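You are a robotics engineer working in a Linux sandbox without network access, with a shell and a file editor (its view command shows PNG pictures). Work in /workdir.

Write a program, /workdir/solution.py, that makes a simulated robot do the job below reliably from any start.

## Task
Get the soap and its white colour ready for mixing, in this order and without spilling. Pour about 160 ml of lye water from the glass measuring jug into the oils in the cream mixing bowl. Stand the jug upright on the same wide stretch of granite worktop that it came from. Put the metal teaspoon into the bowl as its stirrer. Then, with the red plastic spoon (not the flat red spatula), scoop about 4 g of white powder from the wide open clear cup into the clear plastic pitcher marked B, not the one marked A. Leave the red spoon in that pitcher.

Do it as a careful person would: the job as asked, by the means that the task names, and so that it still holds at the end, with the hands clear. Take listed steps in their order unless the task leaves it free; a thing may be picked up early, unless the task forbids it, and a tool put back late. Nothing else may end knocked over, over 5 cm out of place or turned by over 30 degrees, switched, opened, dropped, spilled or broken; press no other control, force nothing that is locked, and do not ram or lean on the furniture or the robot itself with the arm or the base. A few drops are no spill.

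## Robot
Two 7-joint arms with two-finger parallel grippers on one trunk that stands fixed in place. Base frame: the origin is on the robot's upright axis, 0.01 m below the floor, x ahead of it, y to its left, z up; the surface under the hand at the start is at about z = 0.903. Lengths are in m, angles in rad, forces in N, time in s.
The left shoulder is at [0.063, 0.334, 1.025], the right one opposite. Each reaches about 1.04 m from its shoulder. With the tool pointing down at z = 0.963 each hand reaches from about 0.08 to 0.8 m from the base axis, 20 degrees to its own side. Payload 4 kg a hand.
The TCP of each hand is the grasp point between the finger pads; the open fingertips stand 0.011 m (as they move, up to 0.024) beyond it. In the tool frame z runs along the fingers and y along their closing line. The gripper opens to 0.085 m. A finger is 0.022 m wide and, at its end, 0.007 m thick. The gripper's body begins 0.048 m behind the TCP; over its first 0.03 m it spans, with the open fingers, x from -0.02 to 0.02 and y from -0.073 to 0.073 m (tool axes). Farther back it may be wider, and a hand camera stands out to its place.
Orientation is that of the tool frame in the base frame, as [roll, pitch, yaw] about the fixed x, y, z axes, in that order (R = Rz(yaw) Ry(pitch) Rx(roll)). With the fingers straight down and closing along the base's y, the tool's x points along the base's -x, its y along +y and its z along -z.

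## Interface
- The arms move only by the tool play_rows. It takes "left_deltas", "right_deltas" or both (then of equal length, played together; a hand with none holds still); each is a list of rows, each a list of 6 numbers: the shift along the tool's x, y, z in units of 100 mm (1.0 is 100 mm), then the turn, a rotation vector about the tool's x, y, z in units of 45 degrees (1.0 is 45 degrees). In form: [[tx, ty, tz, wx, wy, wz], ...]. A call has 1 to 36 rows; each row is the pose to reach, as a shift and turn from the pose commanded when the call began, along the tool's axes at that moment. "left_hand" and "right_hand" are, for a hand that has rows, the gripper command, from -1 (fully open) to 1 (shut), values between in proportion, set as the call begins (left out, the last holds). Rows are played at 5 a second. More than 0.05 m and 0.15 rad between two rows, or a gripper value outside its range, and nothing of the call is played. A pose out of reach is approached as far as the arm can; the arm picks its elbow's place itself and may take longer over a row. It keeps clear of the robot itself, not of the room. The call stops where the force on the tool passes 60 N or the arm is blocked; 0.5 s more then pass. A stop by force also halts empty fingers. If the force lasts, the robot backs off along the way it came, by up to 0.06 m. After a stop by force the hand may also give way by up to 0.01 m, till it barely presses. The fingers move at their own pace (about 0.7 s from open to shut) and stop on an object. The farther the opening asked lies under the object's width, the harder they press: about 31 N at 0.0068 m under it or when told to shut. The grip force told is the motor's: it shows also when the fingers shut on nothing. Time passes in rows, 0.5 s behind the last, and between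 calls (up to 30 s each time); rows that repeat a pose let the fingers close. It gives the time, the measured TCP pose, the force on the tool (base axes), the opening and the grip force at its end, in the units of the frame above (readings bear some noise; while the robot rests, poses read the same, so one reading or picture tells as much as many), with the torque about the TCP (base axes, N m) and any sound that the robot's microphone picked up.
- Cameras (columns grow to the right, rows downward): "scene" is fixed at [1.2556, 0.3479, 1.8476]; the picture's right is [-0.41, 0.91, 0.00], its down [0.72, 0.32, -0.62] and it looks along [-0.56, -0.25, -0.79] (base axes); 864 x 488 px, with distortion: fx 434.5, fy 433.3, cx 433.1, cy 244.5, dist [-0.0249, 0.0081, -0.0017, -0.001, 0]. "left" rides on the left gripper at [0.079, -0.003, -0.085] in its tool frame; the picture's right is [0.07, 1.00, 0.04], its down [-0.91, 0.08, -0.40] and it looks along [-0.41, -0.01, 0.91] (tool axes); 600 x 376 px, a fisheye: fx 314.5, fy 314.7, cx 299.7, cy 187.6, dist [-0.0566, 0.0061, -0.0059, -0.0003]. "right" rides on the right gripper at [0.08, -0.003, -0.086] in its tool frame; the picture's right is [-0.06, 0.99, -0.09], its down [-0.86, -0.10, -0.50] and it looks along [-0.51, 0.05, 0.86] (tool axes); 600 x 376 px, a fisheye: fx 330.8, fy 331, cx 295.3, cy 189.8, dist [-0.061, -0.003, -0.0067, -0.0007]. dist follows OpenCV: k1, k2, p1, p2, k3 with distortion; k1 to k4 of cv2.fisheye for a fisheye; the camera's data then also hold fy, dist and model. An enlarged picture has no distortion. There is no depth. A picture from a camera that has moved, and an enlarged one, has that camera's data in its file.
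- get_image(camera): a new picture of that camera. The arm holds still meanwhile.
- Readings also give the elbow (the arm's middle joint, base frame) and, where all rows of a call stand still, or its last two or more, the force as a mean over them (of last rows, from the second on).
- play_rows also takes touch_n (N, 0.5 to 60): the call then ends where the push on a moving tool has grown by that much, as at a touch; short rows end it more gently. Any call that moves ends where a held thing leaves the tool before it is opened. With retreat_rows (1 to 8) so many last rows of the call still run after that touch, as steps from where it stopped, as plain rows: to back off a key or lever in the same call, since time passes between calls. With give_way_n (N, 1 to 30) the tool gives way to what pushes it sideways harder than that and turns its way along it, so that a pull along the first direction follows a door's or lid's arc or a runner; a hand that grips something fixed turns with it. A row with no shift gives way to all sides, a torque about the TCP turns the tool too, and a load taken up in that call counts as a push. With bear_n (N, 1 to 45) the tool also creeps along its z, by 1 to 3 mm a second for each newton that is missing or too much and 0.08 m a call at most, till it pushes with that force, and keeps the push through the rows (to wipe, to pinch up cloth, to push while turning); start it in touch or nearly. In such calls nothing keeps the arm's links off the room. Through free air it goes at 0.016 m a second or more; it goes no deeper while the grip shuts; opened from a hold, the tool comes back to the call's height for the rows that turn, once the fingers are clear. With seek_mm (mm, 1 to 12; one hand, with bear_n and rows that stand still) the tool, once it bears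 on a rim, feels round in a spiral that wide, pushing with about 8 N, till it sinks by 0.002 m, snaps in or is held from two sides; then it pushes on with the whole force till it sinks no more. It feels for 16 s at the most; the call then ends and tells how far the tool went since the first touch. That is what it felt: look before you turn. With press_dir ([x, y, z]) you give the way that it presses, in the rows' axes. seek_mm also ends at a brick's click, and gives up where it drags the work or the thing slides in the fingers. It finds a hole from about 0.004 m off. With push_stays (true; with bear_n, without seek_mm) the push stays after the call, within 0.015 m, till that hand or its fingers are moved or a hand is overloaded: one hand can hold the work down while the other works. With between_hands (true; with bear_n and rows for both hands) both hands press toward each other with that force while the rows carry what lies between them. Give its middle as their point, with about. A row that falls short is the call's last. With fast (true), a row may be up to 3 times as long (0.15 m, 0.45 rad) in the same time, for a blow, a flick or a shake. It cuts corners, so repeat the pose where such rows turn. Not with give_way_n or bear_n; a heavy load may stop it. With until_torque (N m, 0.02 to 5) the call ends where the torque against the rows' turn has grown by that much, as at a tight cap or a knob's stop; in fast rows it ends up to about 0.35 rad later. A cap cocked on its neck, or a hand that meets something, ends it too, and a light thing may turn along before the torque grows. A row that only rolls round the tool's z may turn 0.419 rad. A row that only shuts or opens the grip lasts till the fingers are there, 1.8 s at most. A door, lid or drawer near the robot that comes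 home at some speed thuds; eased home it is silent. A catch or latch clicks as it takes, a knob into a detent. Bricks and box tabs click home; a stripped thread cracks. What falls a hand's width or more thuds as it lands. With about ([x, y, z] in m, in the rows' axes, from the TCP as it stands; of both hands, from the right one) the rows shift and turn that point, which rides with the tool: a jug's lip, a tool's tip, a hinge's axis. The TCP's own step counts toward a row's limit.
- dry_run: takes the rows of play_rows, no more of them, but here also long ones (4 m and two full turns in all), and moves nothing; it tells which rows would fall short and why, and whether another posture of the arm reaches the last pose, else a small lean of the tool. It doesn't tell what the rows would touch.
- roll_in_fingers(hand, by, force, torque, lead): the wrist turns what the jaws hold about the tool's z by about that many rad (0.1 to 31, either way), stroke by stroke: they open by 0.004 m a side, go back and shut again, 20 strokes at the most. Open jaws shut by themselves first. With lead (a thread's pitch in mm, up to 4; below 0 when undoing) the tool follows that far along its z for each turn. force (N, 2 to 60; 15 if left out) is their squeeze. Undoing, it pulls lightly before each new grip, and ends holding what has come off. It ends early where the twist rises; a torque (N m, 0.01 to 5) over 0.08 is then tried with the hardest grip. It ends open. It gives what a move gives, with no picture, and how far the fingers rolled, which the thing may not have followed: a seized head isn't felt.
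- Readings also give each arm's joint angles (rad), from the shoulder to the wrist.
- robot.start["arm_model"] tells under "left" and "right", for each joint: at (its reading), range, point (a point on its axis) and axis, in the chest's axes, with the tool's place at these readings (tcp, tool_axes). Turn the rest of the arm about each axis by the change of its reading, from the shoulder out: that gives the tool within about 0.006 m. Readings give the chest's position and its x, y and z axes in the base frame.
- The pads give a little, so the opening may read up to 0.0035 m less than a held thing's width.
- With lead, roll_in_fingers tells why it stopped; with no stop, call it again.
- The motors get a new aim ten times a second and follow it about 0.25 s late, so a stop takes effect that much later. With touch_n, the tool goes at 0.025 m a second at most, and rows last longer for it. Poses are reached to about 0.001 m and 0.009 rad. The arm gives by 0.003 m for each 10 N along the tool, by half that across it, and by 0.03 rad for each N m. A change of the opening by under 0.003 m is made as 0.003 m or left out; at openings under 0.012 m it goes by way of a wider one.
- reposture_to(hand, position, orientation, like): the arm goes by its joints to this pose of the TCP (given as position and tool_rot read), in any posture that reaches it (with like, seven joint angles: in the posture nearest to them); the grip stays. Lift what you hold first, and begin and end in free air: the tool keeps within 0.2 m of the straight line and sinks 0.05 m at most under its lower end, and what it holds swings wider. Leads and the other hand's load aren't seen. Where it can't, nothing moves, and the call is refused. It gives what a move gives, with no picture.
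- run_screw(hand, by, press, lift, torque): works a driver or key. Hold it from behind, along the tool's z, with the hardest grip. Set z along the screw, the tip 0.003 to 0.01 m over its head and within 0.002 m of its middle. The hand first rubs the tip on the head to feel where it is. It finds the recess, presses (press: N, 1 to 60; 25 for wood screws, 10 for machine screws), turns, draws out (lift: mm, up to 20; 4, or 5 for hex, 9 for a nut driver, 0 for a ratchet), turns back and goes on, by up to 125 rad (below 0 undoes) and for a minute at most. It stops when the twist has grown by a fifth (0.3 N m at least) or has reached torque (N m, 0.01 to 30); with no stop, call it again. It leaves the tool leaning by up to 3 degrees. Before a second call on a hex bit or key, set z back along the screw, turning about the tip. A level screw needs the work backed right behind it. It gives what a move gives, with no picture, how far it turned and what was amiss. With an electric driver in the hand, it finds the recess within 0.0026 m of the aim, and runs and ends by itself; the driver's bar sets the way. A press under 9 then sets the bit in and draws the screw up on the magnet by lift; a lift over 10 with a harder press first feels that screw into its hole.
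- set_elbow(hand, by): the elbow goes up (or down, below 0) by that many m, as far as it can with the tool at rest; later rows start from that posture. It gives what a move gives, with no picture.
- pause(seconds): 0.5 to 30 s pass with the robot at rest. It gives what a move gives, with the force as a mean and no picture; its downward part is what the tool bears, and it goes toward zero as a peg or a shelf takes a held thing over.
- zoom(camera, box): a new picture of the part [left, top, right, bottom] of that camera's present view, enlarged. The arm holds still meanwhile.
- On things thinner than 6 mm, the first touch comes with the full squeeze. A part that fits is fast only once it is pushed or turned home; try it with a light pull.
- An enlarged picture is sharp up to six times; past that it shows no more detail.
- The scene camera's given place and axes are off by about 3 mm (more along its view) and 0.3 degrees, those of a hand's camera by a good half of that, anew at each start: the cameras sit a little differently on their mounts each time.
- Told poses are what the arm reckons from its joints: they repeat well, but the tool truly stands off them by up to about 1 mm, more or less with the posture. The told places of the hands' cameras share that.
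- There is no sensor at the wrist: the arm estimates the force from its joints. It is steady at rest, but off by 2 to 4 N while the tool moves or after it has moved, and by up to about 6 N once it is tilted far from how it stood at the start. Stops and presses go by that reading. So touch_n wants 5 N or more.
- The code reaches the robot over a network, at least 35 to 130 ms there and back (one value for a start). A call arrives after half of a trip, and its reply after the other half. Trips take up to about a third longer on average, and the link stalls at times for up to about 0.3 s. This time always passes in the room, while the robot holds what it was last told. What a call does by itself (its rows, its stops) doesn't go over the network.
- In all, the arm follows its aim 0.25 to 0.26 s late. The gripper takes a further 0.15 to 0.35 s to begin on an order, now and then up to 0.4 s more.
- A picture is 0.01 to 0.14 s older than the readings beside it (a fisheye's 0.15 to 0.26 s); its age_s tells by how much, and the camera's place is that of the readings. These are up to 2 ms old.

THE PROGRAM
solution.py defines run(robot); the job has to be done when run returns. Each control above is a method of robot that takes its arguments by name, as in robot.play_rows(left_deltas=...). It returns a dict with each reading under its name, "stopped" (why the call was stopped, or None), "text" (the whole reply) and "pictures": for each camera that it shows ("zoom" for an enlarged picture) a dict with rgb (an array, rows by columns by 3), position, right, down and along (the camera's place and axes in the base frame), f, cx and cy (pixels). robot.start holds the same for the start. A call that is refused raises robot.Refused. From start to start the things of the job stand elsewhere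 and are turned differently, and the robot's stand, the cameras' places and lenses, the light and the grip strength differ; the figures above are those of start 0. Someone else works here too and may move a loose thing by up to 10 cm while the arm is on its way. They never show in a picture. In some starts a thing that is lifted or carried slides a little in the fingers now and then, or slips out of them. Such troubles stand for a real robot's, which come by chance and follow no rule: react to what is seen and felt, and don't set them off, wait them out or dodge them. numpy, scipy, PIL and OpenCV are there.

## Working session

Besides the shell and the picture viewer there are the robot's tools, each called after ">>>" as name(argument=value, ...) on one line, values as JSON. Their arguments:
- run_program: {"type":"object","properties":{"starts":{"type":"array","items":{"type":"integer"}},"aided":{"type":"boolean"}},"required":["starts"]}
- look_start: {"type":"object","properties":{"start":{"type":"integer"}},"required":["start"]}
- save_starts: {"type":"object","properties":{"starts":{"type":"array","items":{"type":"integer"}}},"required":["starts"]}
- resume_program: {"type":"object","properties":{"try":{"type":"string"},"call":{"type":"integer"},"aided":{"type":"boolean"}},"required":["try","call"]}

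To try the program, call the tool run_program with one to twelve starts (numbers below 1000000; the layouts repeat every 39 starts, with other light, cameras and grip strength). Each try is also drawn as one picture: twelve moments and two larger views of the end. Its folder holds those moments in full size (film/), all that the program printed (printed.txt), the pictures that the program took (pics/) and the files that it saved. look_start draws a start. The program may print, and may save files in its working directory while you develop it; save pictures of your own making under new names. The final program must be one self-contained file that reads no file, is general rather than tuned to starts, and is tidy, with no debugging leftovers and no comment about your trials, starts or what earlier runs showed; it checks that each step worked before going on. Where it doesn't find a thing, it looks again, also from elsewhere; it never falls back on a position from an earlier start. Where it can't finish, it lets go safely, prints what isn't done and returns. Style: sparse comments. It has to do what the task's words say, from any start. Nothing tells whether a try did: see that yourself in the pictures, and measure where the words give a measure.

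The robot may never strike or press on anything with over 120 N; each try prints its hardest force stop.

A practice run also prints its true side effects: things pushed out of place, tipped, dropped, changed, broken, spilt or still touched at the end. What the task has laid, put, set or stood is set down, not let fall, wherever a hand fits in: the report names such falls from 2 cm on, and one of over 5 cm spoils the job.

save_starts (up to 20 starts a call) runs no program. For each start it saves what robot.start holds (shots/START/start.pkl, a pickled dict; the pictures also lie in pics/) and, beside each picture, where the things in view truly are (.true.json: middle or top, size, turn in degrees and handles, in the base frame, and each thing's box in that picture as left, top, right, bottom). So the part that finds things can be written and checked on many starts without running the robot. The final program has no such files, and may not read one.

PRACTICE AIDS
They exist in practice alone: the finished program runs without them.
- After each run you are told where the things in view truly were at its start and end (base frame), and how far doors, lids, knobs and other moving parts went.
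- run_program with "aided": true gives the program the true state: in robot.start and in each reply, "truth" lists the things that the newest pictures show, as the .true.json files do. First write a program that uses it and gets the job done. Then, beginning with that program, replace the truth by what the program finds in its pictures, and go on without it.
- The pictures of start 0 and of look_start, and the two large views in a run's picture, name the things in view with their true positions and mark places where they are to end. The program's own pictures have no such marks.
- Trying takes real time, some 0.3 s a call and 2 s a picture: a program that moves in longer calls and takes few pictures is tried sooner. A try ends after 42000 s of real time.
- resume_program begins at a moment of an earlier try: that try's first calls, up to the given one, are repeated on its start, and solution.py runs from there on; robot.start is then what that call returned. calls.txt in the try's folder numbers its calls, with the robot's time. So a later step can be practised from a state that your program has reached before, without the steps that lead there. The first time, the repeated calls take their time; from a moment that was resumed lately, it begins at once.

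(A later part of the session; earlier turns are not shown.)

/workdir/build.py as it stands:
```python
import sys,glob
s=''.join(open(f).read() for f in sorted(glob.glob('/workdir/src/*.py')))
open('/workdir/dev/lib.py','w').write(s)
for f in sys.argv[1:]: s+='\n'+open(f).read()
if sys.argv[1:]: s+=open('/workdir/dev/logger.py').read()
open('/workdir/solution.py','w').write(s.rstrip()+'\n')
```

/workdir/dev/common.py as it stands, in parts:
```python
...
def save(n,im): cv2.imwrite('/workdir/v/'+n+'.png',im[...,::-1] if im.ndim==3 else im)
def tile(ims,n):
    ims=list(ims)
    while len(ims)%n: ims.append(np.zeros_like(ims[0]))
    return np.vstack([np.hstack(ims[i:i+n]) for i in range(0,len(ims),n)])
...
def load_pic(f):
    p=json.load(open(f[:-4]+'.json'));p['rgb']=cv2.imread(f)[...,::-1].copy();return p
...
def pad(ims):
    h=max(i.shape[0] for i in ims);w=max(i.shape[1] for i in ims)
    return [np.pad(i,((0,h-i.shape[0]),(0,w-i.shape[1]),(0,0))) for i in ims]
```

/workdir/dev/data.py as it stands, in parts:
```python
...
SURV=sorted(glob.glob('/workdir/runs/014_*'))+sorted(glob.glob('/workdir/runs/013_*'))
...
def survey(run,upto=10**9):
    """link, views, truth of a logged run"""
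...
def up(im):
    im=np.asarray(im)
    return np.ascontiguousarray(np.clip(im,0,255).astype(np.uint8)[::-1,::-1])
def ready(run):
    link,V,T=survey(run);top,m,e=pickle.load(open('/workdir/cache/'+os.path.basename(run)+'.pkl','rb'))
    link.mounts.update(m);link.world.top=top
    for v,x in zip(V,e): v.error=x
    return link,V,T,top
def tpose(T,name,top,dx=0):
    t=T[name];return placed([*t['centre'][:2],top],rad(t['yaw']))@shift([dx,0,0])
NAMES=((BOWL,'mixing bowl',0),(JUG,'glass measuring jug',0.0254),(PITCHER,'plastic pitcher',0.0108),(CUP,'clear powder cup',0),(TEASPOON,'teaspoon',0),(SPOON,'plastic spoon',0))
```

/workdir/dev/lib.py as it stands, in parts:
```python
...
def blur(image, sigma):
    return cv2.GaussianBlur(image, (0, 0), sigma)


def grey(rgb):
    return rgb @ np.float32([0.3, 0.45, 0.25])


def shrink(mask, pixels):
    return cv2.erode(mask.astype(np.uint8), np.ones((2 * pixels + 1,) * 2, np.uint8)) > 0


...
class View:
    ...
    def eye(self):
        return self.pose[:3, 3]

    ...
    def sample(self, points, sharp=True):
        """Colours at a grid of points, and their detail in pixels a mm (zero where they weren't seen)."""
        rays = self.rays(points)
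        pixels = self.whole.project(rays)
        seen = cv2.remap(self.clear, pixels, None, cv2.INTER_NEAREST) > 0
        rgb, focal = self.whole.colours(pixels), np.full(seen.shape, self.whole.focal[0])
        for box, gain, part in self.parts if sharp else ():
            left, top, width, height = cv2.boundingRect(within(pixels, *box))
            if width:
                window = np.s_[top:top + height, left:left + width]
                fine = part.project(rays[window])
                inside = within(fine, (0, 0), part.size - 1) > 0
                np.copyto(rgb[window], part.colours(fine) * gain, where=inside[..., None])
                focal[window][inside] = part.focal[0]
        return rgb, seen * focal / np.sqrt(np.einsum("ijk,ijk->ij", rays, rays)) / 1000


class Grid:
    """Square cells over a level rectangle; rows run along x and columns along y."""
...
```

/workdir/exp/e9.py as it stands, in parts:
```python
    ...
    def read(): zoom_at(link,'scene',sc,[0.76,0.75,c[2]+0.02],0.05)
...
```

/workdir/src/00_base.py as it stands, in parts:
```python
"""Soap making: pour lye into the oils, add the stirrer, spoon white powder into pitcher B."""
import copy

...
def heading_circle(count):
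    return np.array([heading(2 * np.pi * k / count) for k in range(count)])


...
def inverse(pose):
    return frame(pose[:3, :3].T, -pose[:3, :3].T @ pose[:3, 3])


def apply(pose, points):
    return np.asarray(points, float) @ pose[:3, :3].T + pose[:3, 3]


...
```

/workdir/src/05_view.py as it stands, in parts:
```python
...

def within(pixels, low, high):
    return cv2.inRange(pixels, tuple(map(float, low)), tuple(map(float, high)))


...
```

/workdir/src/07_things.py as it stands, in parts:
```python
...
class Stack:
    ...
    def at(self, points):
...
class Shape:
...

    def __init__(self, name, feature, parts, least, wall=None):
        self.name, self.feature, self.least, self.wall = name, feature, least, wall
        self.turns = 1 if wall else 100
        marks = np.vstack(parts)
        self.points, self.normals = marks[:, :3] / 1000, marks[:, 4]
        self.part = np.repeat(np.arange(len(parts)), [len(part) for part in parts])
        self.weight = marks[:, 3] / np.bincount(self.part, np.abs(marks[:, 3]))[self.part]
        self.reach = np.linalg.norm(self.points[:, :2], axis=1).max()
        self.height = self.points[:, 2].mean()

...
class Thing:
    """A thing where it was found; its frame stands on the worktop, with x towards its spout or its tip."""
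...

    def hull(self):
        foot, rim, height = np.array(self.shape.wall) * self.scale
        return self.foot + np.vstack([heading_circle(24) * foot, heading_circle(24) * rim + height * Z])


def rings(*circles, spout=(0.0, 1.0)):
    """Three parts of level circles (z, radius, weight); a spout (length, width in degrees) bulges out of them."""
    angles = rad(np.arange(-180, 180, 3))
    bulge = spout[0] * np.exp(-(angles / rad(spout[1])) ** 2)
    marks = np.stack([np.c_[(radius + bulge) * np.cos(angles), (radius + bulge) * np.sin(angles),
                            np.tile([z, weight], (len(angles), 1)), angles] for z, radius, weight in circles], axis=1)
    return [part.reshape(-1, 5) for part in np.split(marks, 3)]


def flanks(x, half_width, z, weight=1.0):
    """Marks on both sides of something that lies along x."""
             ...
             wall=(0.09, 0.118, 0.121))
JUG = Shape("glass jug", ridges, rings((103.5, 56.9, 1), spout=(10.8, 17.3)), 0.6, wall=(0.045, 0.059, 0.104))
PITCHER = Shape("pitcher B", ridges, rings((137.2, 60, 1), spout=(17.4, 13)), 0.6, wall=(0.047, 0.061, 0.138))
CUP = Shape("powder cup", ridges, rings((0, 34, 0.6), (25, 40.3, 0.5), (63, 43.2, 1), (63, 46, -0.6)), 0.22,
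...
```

View /workdir/v/a.png

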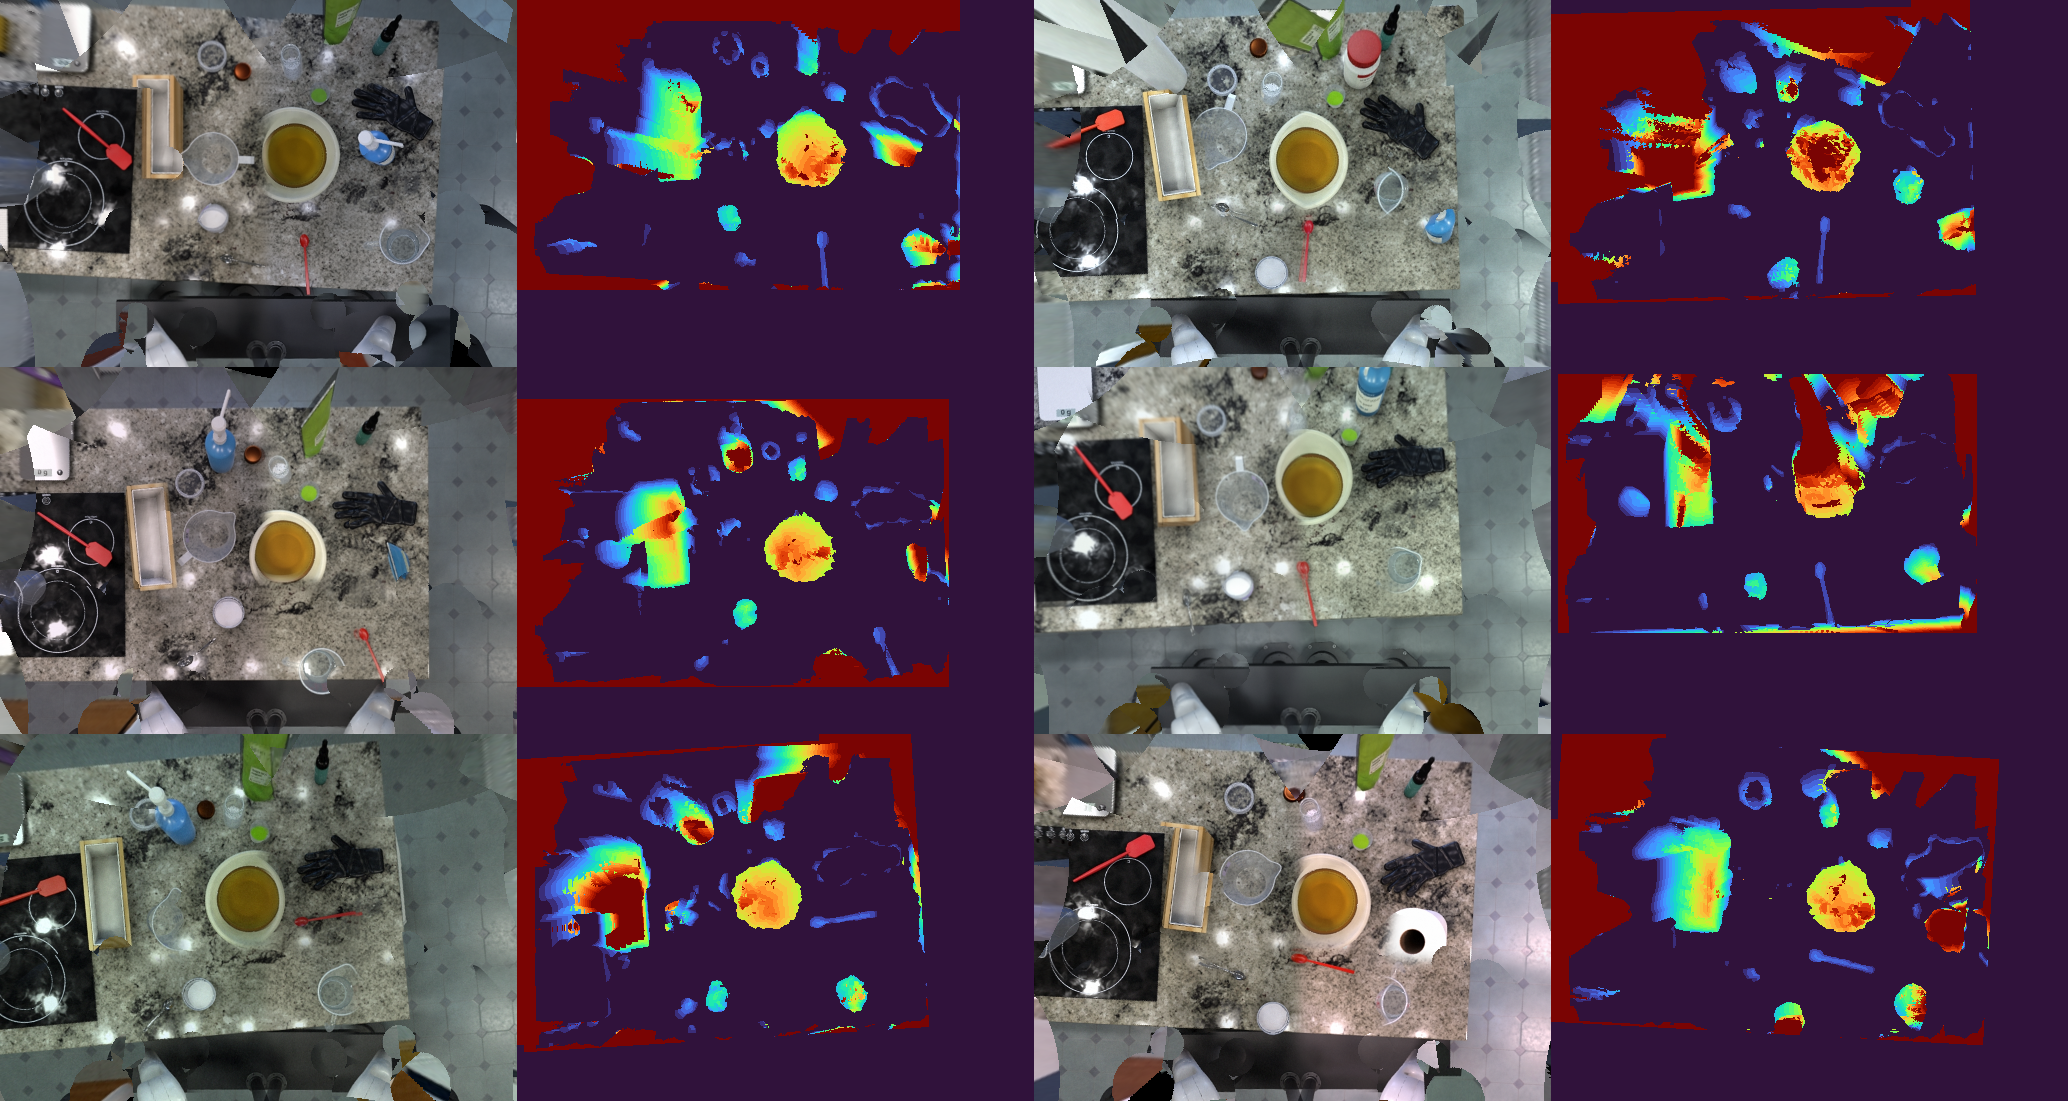

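```bash
cd /workdir
sed -i 's/^import copy$/import copy\nimport itertools/' src/00_base.py
cat > src/08_world.py <<'E'


# ---------------------------------------------------------------- obstacles

ROOM = Grid((0.0, -0.78), (1.115, 0.8), 0.003)
TALLEST = 0.26


def backdrops(views, top):
    """Where each view shows bare granite (another view has the same pattern there), the black hob, and wood."""
    points = ROOM.at(top)
    lights, slopes, seen = [], [], []
    for view in views:
        rgb, detail = view.sample(points, sharp=False)
        rays = np.float32(points - view.eye)
        lights.append(np.log(blur(rgb, 1.0) + 25))
        slopes.append(rays[..., :2] / rays[..., 2:])
        seen.append(shrink(detail > 0.15, 2))
    grains = [np.tanh(np.dstack(np.gradient(grey(light))) / 0.05) for light in lights]
    likeness = np.zeros((len(views), *ROOM.shape), np.float32)
    for a, b in itertools.combinations(range(len(views)), 2):
        parallax = slopes[a] - slopes[b]
        length = np.linalg.norm(parallax, axis=2) + 1e-6
        p, q = (np.einsum("ijk,ijk->ij", grains[k], parallax) / length for k in (a, b))
        p, q = p - blur(p, 3), q - blur(q, 3)
        match = 2 * blur(p * q, 3) / (blur(p * p + q * q, 3) + 0.004) * (seen[a] & seen[b] & (length > 0.25))
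        likeness[[a, b]] = np.maximum(likeness[[a, b]], match)
    masks = []
    for light, layer, known in zip(lights, likeness, seen):
        sure = shrink(layer > 0.75, 3)
        known = known & (sure.sum() > 200)
        light = light - (np.median(light[sure], axis=0) if known.any() else 0)
        plain = known & (np.ptp(light, axis=2) < 0.15)
        red, green = (light[..., :2] - light[..., 2:]).transpose(2, 0, 1)
        masks.append([shrink(ndimage.binary_propagation(sure & plain, mask=(layer > 0.6) & plain), 1),
                      shrink(cv2.medianBlur(np.uint8(known & (grey(light) < -0.6)), 15), 2),
                      known & (green > 0.15) & (red > 1.2 * green) & (red < 2 * green) & (red < 0.65)])
    return np.swapaxes(masks, 0, 1)


def carve(views, top):
    """Heights of whatever stands on the worktop: space is free where a camera saw through it."""
    granite, hob, wood = backdrops(views, top)
    labels = ndimage.label(granite.any(axis=0))[0]
    slab = np.uint8(labels == 1 + np.bincount(labels.ravel())[1:].argmax())
    cv2.fillConvexPoly(slab, np.int32(cv2.boxPoints(cv2.minAreaRect(cv2.findNonZero(slab)))), 1)
    bare = granite | (hob & (hob.sum(axis=0) > 1) & (slab > 0))
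    standing, heights = shrink(slab, 6), np.zeros(ROOM.shape, np.float32)
    for z in np.arange(0, TALLEST, 0.005):
        for view, mask in zip(views, bare | wood if z > 0.095 else bare):
            spread = (view.eye[2] - top) / (view.eye[2] - top - z)
            under = (view.eye[:2] - ROOM.low)[::-1] / ROOM.cell
            standing &= cv2.warpAffine(np.uint8(mask), np.c_[np.eye(2) * spread, under * (1 - spread)],
                                       ROOM.shape[::-1], flags=cv2.WARP_INVERSE_MAP | cv2.INTER_NEAREST) == 0
        heights[standing] = z + 0.005
    return heights


class World:
    """What the arms have to keep clear of: the worktop, the things of the job and all other things."""

    def __init__(self):
        self.top, self.things = 0.92, {}
        self.heights = np.float32(ROOM.xy[..., 0] > 0.1) * TALLEST
        self.measure()

    def furnish(self, heights):
        for thing in self.things.values():
            outline = cv2.convexHull(np.int32((thing.hull()[:, 1::-1] - ROOM.low[::-1]) / ROOM.cell))
            cv2.fillConvexPoly(heights, outline, 0)
            cv2.polylines(heights, [outline], True, 0, 11)
        heights = cv2.morphologyEx(heights, cv2.MORPH_CLOSE, np.ones((5, 5), np.uint8))
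        self.heights = heights * cv2.morphologyEx(np.uint8(heights > 0.012), cv2.MORPH_OPEN, np.ones((7, 7), np.uint8))
        self.measure()

    def measure(self, share=1.0):
        """Distances to the other things, taken at a share of the heights that they may have."""
        coarse = cv2.dilate(self.heights, np.ones((3, 3), np.uint8))[::3, ::3, None] * share
        self.field = np.float32(ndimage.distance_transform_edt(np.arange(50) * 0.009 >= coarse) - 0.5) * 0.009

    def clearance(self, centres, radii, skip=(), trust=1.0):
        """Gaps of balls; those to what is exactly known count trust times over."""
        cells = np.moveaxis(centres - [*ROOM.low, self.top], -1, 0) / 0.009
        others = ndimage.map_coordinates(self.field, cells, order=1, mode="nearest")
        known = [centres[..., 2] - self.top]
        known += [thing.gap(centres) for shape, thing in self.things.items() if shape.wall and shape not in skip]
        return np.minimum(others - radii, (np.min(known, axis=0) - radii) * trust)
E
python3 - <<'E'
s=open('/workdir/src/07_things.py').read()
s=s.replace('''    def __init__(self, name, feature, parts, least, wall=None):
        self.name, self.feature, self.least, self.wall = name, feature, least, wall
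''','''    def __init__(self, name, feature, parts, least, wall=None, knobs=()):
        self.name, self.feature, self.least, self.wall, self.knobs = name, feature, least, wall, knobs
''')
s=s.replace('''    def hull(self):
        foot, rim, height = np.array(self.shape.wall) * self.scale
        return self.foot + np.vstack([heading_circle(24) * foot, heading_circle(24) * rim + height * Z])
''','''    def hull(self):
        if not self.shape.wall:
            return apply(self.pose, self.shape.points * self.scale)
        foot, rim, height = np.array(self.shape.wall) * self.scale
        return self.foot + np.vstack([heading_circle(24) * foot, heading_circle(24) * rim + height * Z])

    def gap(self, points):
        """How far the points are from the wall, the handle and the spout."""
        foot, rim, height = np.array(self.shape.wall) * self.scale
        x, y, z = np.moveaxis(apply(inverse(self.pose), points), -1, 0)
        out = np.hypot(x, y) - foot
        share = np.clip((out * (rim - foot) + z * height) / ((rim - foot) ** 2 + height ** 2), 0, 1)
        knobs = [np.sqrt((x - a) ** 2 + y ** 2 + (z - c) ** 2) - radius for a, c, radius in self.shape.knobs]
        return np.min([np.hypot(out - share * (rim - foot), z - share * height)] + knobs, axis=0)
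''')
s=s.replace('''0.6, wall=(0.045, 0.059, 0.104))''','''0.6, wall=(0.045, 0.059, 0.104),
            knobs=[(0.06, 0.096, 0.011), (-0.075, 0.092, 0.012)] + [(-0.1, z, 0.013) for z in (0.04, 0.06, 0.082)])''')
s=s.replace('''0.6, wall=(0.047, 0.061, 0.138))''','''0.6, wall=(0.047, 0.061, 0.138),
                knobs=[(0.068, 0.128, 0.011), (-0.075, 0.125, 0.012)] + [(-0.094, z, 0.014) for z in (0.07, 0.095, 0.12)])''')
open('/workdir/src/07_things.py','w').write(s)
E
python3 build.py
cat > dev/carve.py <<'E'
import sys;sys.path.insert(0,'/workdir/dev')
from data import *
from multiprocessing import Pool
cv2.setNumThreads(1)
def mosaic(V,top):
    g=ROOM;S=[v.sample(g.at(top+0.03),False) for v in V]
    W=np.array([(s[1]>0)*np.exp(-60*np.linalg.norm(g.xy-v.eye[:2],axis=2))*(1e-6 if v.camera=='scene' else 1) for s,v in zip(S,V)])
    return up((np.array([s[0] for s in S])*W[...,None]).sum(0)/(W.sum(0)[...,None]+1e-60))
def colour(H): return up(cv2.applyColorMap(np.uint8(H/0.26*255),cv2.COLORMAP_TURBO)[...,::-1])
def one(r):
    link,V,T,top=ready(r);W=link.world;s=T['mixing bowl']['size'][0]/0.235
    W.things={sh:Thing(sh,tpose(T,n,top,dx*s),s,1) for sh,n,dx in NAMES}
    W.furnish(carve(V,top));np.save('/workdir/cache/h%d.npy'%(int(r.split('start')[1])%39),W.heights)
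    return [cv2.resize(i,None,fx=0.6,fy=0.6,interpolation=cv2.INTER_AREA) for i in (mosaic(V,top),colour(W.heights))]
if __name__=='__main__':
    with Pool(2) as p: save('a',tile(sum(p.map(one,sys.argv[1:] or SURV),[]),6))
E
python3 dev/carve.py
```

```text
(no output)
```

View /workdir/v/a.png

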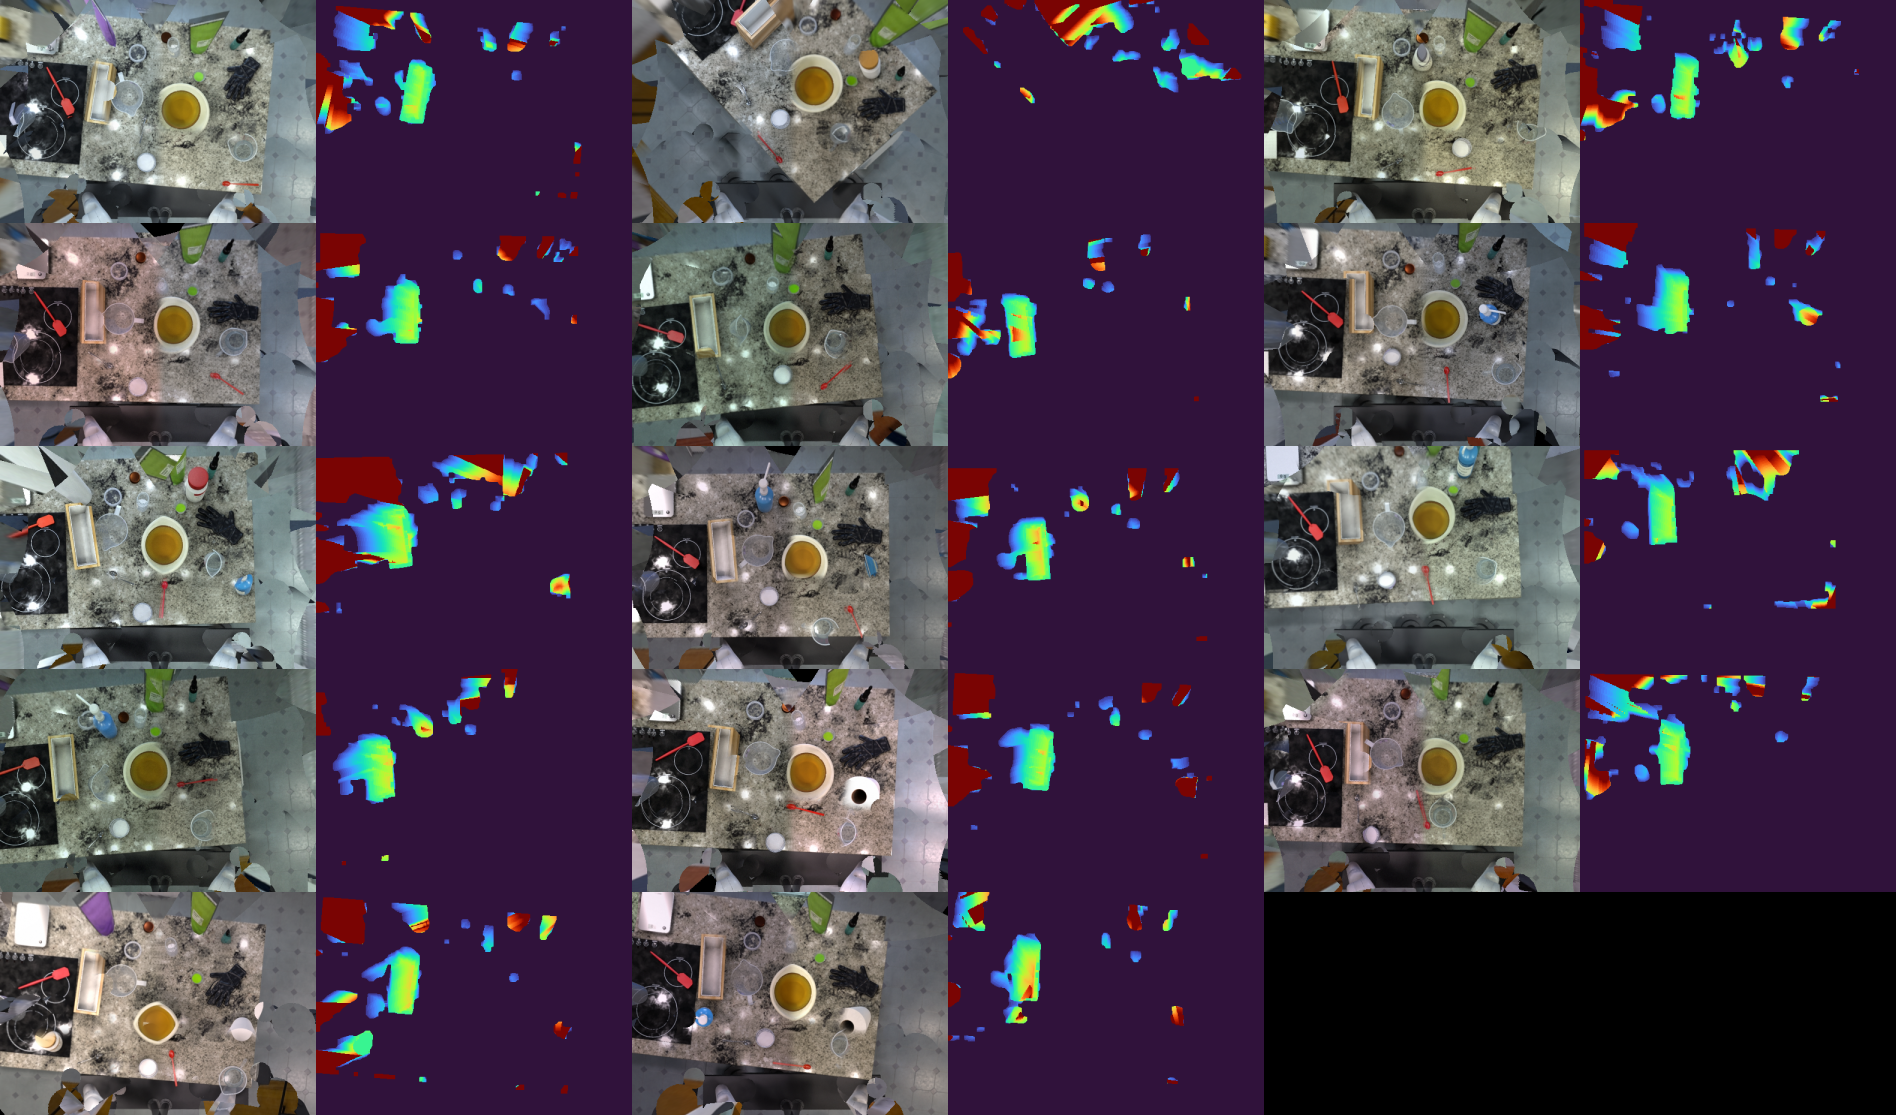

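```bash
cd /workdir && cat > /tmp/t.py <<'E'
import sys;sys.path.insert(0,'/workdir/dev')
from carve import *
ims=[]
for r in SURV[-2:]:
    link,V,T,top=ready(r)
    g,h,w=backdrops(V,top);H=carve(V,top)
    sl=np.s_[80:220,40:170]
    for k in (0,2,3,4,5,7,8):
        rgb,d=V[k].sample(ROOM.at(top),False);im=(rgb*(d>0)[...,None])
        im=cv2.resize(np.uint8(im[sl]),None,fx=3,fy=3)
        for m,c in ((g,(0,255,0)),(h,(255,0,255)),(w,(255,255,0))):
            cv2.drawContours(im,cv2.findContours(cv2.resize(np.uint8(m[k][sl]),None,fx=3,fy=3,interpolation=0),cv2.RETR_LIST,1)[0],-1,c,1)
        ims.append(up(im))
    ims.append(cv2.resize(colour(H[sl]),None,fx=3,fy=3,interpolation=0))
save('a',cv2.resize(tile(ims,4),None,fx=0.75,fy=0.75,interpolation=cv2.INTER_AREA))
E
python3 /tmp/t.py
```

```text
(no output)
```

View /workdir/v/a.png

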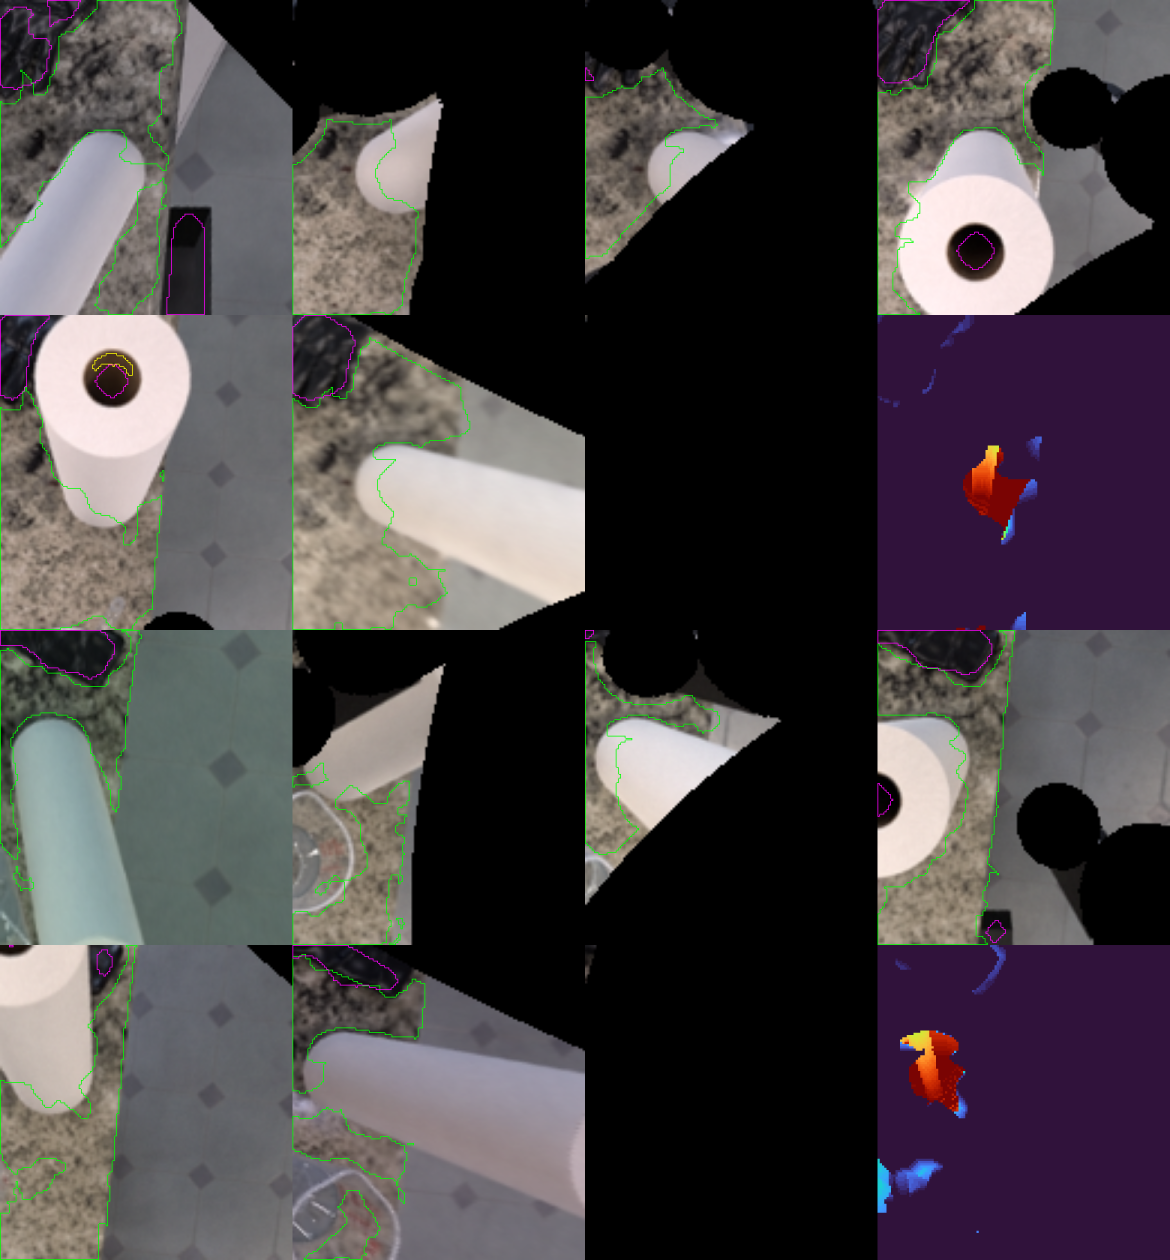

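```bash
cd /workdir && python3 - <<'E'
s=open('src/08_world.py').read()
s=s.replace('''        plain = known & (np.ptp(light, axis=2) < 0.15)
''','''        speckles = cv2.dilate(np.abs(cv2.Laplacian(grey(light), -1)), None) > 0.008
        plain = known & (np.ptp(light, axis=2) < 0.15) & shrink(~patches(~speckles & (grey(light) > 0), 100), 5)
''')
s=s.replace('''                      known & (green > 0.15) & (red > 1.2 * green) & (red < 2 * green) & (red < 0.65)])''','''                      patches(known & (green > 0.15) & (red > 1.2 * green) & (red < np.minimum(2 * green, 0.65)), 700)])''')
s=s.replace('''    labels = ndimage.label(granite.any(axis=0))[0]
    slab = np.uint8(labels == 1 + np.bincount(labels.ravel())[1:].argmax())
''','''    slab = np.uint8(patches(granite.any(axis=0), 3000))
''')
open('src/08_world.py','w').write(s)
s=open('src/05_view.py').read()
s=s.replace('''def within(''','''def patches(mask, least):
    """The mask without its small patches."""
    labels = ndimage.label(mask)[0]
    return mask & (np.bincount(labels.ravel()) >= least)[labels]


def within(''')
open('src/05_view.py','w').write(s)
E
python3 build.py; python3 /tmp/t.py; cp v/a.png v/b.png; python3 dev/carve.py
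```

```text
(no output)
```

View /workdir/v/a.png

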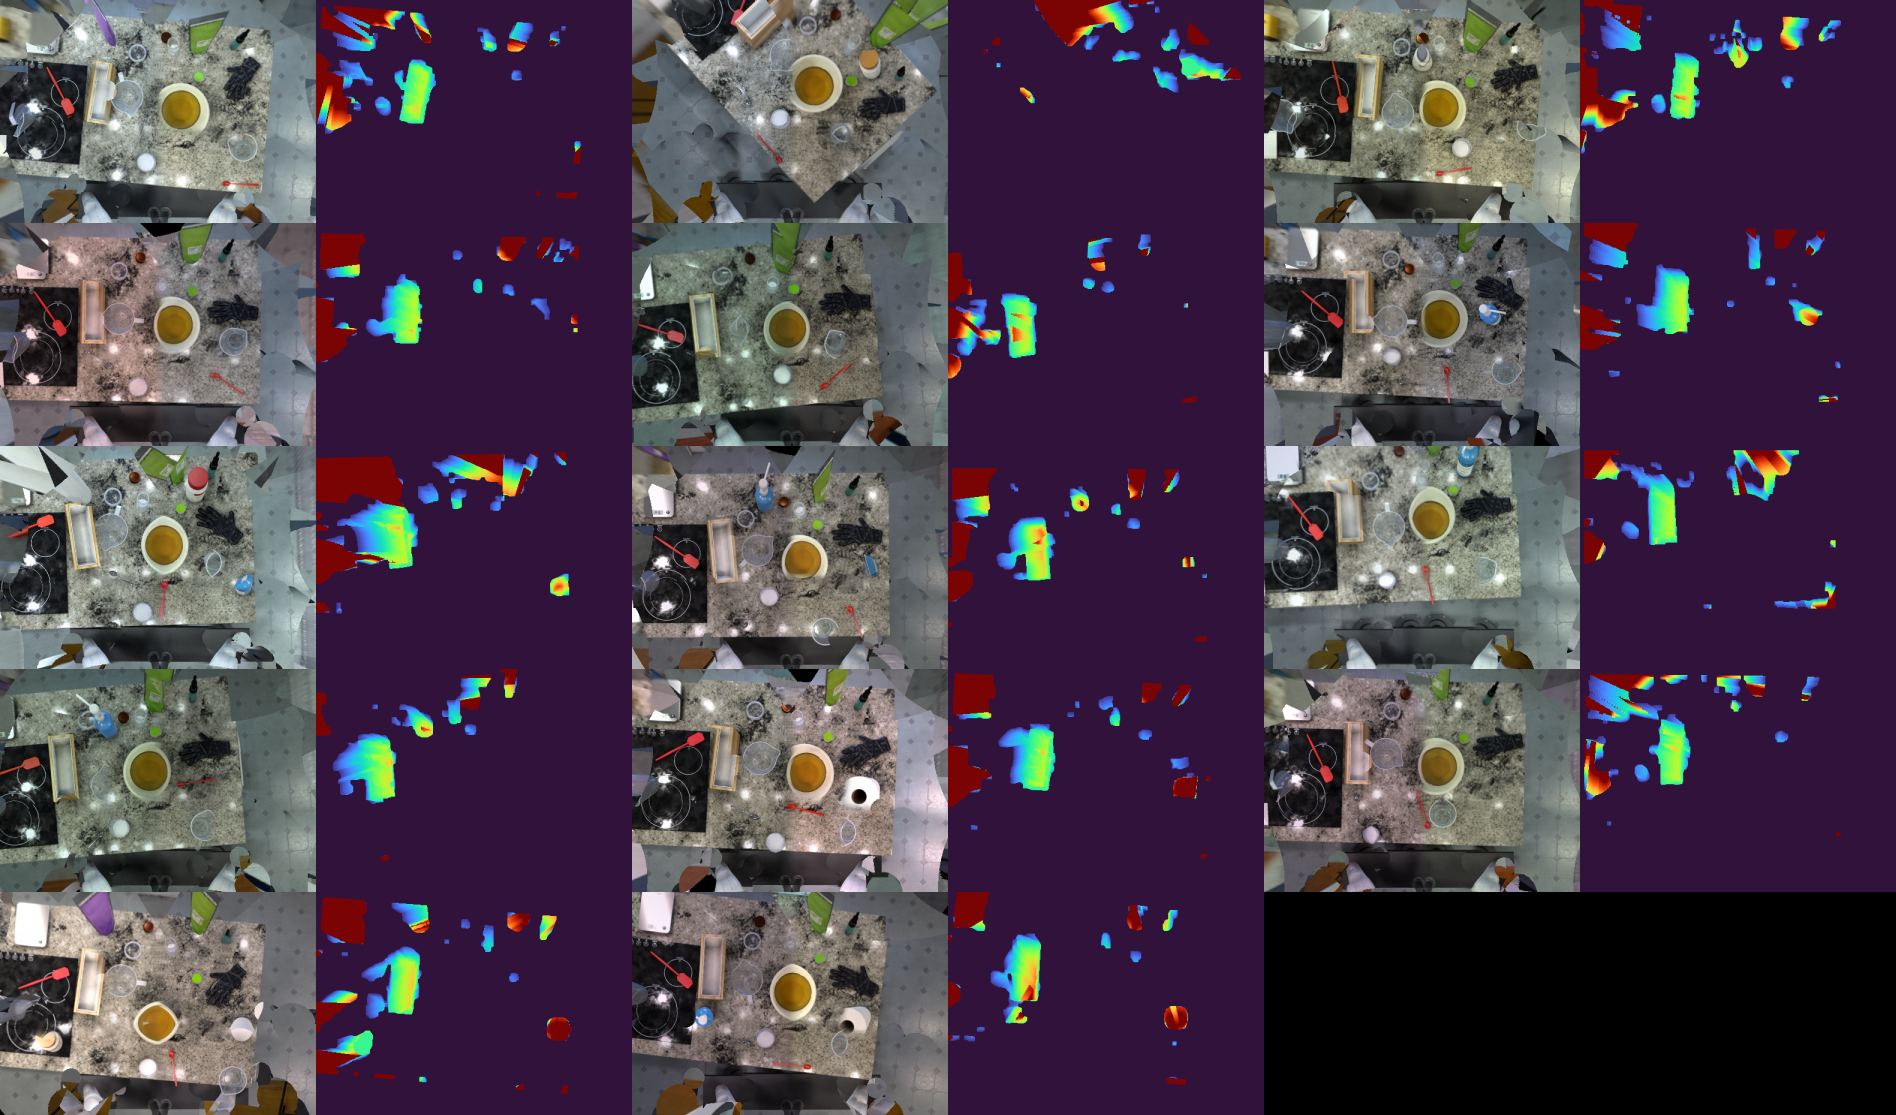

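```bash
cd /workdir && sed -i 's/for r in SURV\[-2:\]:/for r in SURV[7:8]:/; s/sl=np.s_\[80:220,40:170\]/sl=np.s_[110:250,40:170]/' /tmp/t.py && python3 /tmp/t.py
```

```text
(no output)
```

View /workdir/v/a.png

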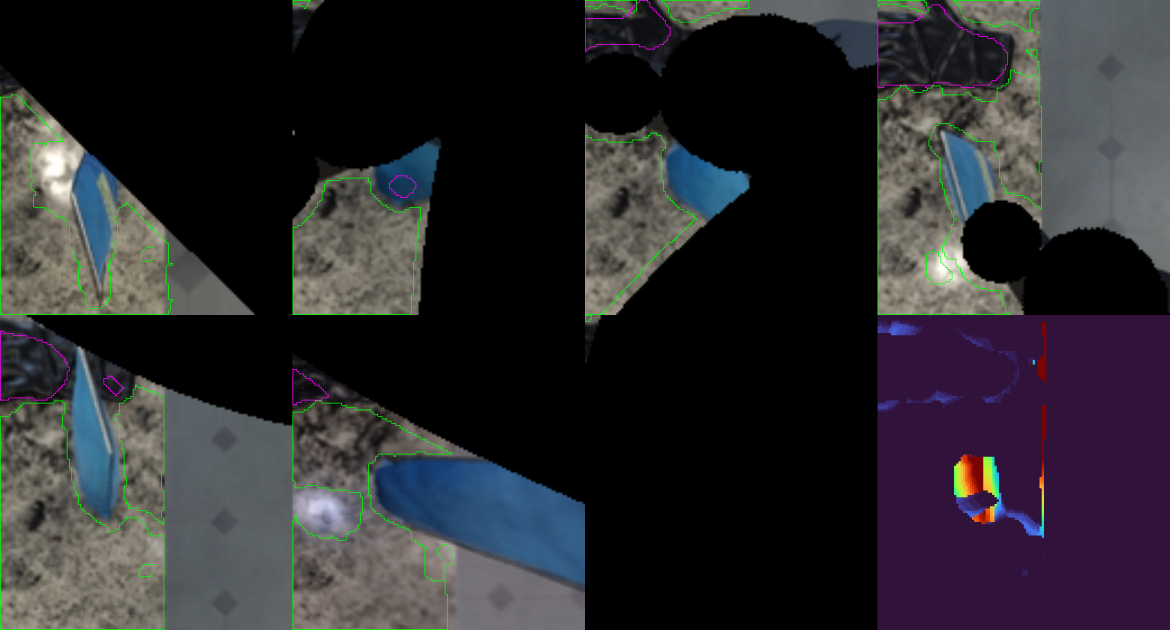

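```bash
cd /workdir && python3 - <<'E'
s=open('src/08_world.py').read()
a=s.index('        speckles =');b=s.index('    return np.swapaxes(masks')
s=s[:a]+'''        tint, shade = np.ptp(light, axis=2), grey(light)
        smooth = patches((cv2.dilate(np.abs(cv2.Laplacian(shade, -1)), None) < 0.008) & (shade > 0), 100)
        plain = known & (tint < 0.15) & shrink(~smooth, 5)
        black = cv2.medianBlur(np.uint8(known & (shade < -0.6) & (tint < 0.25)), 15)
        red, green = (light[..., :2] - light[..., 2:]).transpose(2, 0, 1)
        tan = known & (green > 0.15) & (red > 1.2 * green) & (red < np.minimum(2 * green, 0.65))
        masks.append([shrink(ndimage.binary_propagation(sure & plain, mask=(layer > 0.6) & plain), 1),
                      patches(shrink(black, 2), 2500), patches(tan, 700)])
'''+s[b:]
open('src/08_world.py','w').write(s)
E
python3 build.py; python3 dev/carve.py runs/014_start53 runs/014_start52 runs/014_start48 runs/014_start40 runs/014_start50 runs/013_start7
```

```text
(no output)
```

View /workdir/v/a.png

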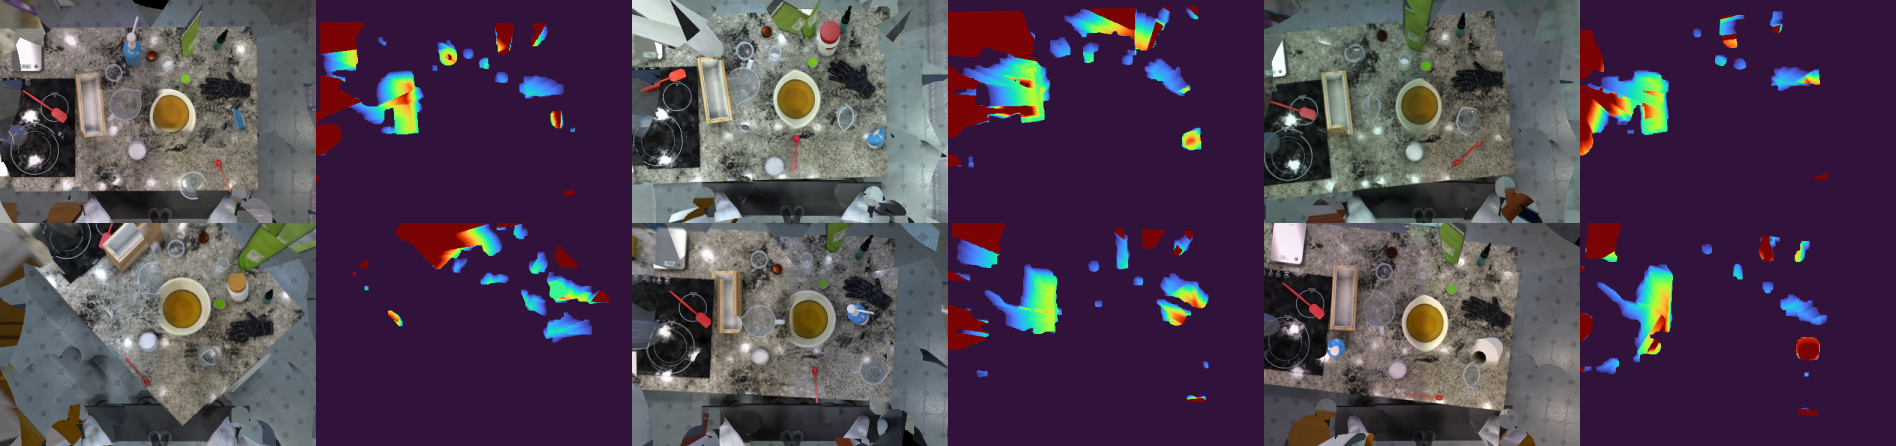

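```bash
cd /workdir && python3 - <<'E'
s=open('src/08_world.py').read()
s=s.replace('def carve(views, top):\n    """Heights of whatever stands on the worktop: space is free where a camera saw through it."""','def carve(views, top, things):\n    """Heights of what stands on the worktop besides the things: space is free where a camera saw through it."""')
s=s.replace('''    standing, heights = shrink(slab, 6), np.zeros(ROOM.shape, np.float32)
''','''    feet = np.uint8(shrink(slab, 6) & ~bare.any(axis=0))
    for thing in things:
        outline = cv2.convexHull(np.int32((thing.hull()[:, 1::-1] - ROOM.low[::-1]) / ROOM.cell))
        cv2.fillConvexPoly(feet, outline, 0)
        cv2.polylines(feet, [outline], True, 0, 11)
    feet = ndimage.binary_opening(feet, iterations=4)
    standing = ndimage.binary_propagation(feet & shrink(slab, 17), mask=feet)
    heights = np.zeros(ROOM.shape, np.float32)
''')
s=s.replace('''    return heights

''','''    return cv2.morphologyEx(heights, cv2.MORPH_CLOSE, np.ones((5, 5), np.uint8))

''')
a=s.index('    def furnish');b=s.index('    def measure')
s=s[:a]+s[b:]
open('src/08_world.py','w').write(s)
s=open('dev/carve.py').read()
s=s.replace('W.furnish(carve(V,top))','W.heights=carve(V,top,W.things.values())')
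open('dev/carve.py','w').write(s)
E
python3 build.py; python3 dev/carve.py; ls runs/012_start27/pics | grep png | tr '\n' ' '; python3 - <<'E'
import sys;sys.path.insert(0,'/workdir/dev')
from common import *
ims=[]
for r in ('012_start27','012_start15'):
    fs=sorted(glob.glob(f'/workdir/runs/{r}/pics/*.png'))
    rs=[f for f in fs if f.endswith('_right.png') and 'zoom' not in f]
    for f in [rs[2],rs[-2],fs[-3],fs[-2]]:
        im=load_pic(f)['rgb'];s=480/max(im.shape[:2]);im=cv2.resize(im,None,fx=s,fy=s,interpolation=cv2.INTER_AREA);cv2.putText(im,os.path.basename(f),(3,14),0,0.45,(255,255,0),1);ims.append(im)
save('a',tile(pad(ims),4))
E
```

```text
000_left.png 000_right.png 000_scene.png 001_zoom.png 002_zoom.png 005_left.png 006_zoom.png 008_right.png 009_zoom.png 010_zoom.png 011_zoom.png 019_right.png 022_right.png 023_left.png 027_zoom.png 029_zoom.png 031_zoom.png 032_right.png 036_zoom.png 038_zoom.png 040_zoom.png 043_zoom.png 045_zoom.png 047_zoom.png 048_right.png 055_zoom.png 057_right.png 058_zoom.png 059_zoom.png 060_zoom.png 
```

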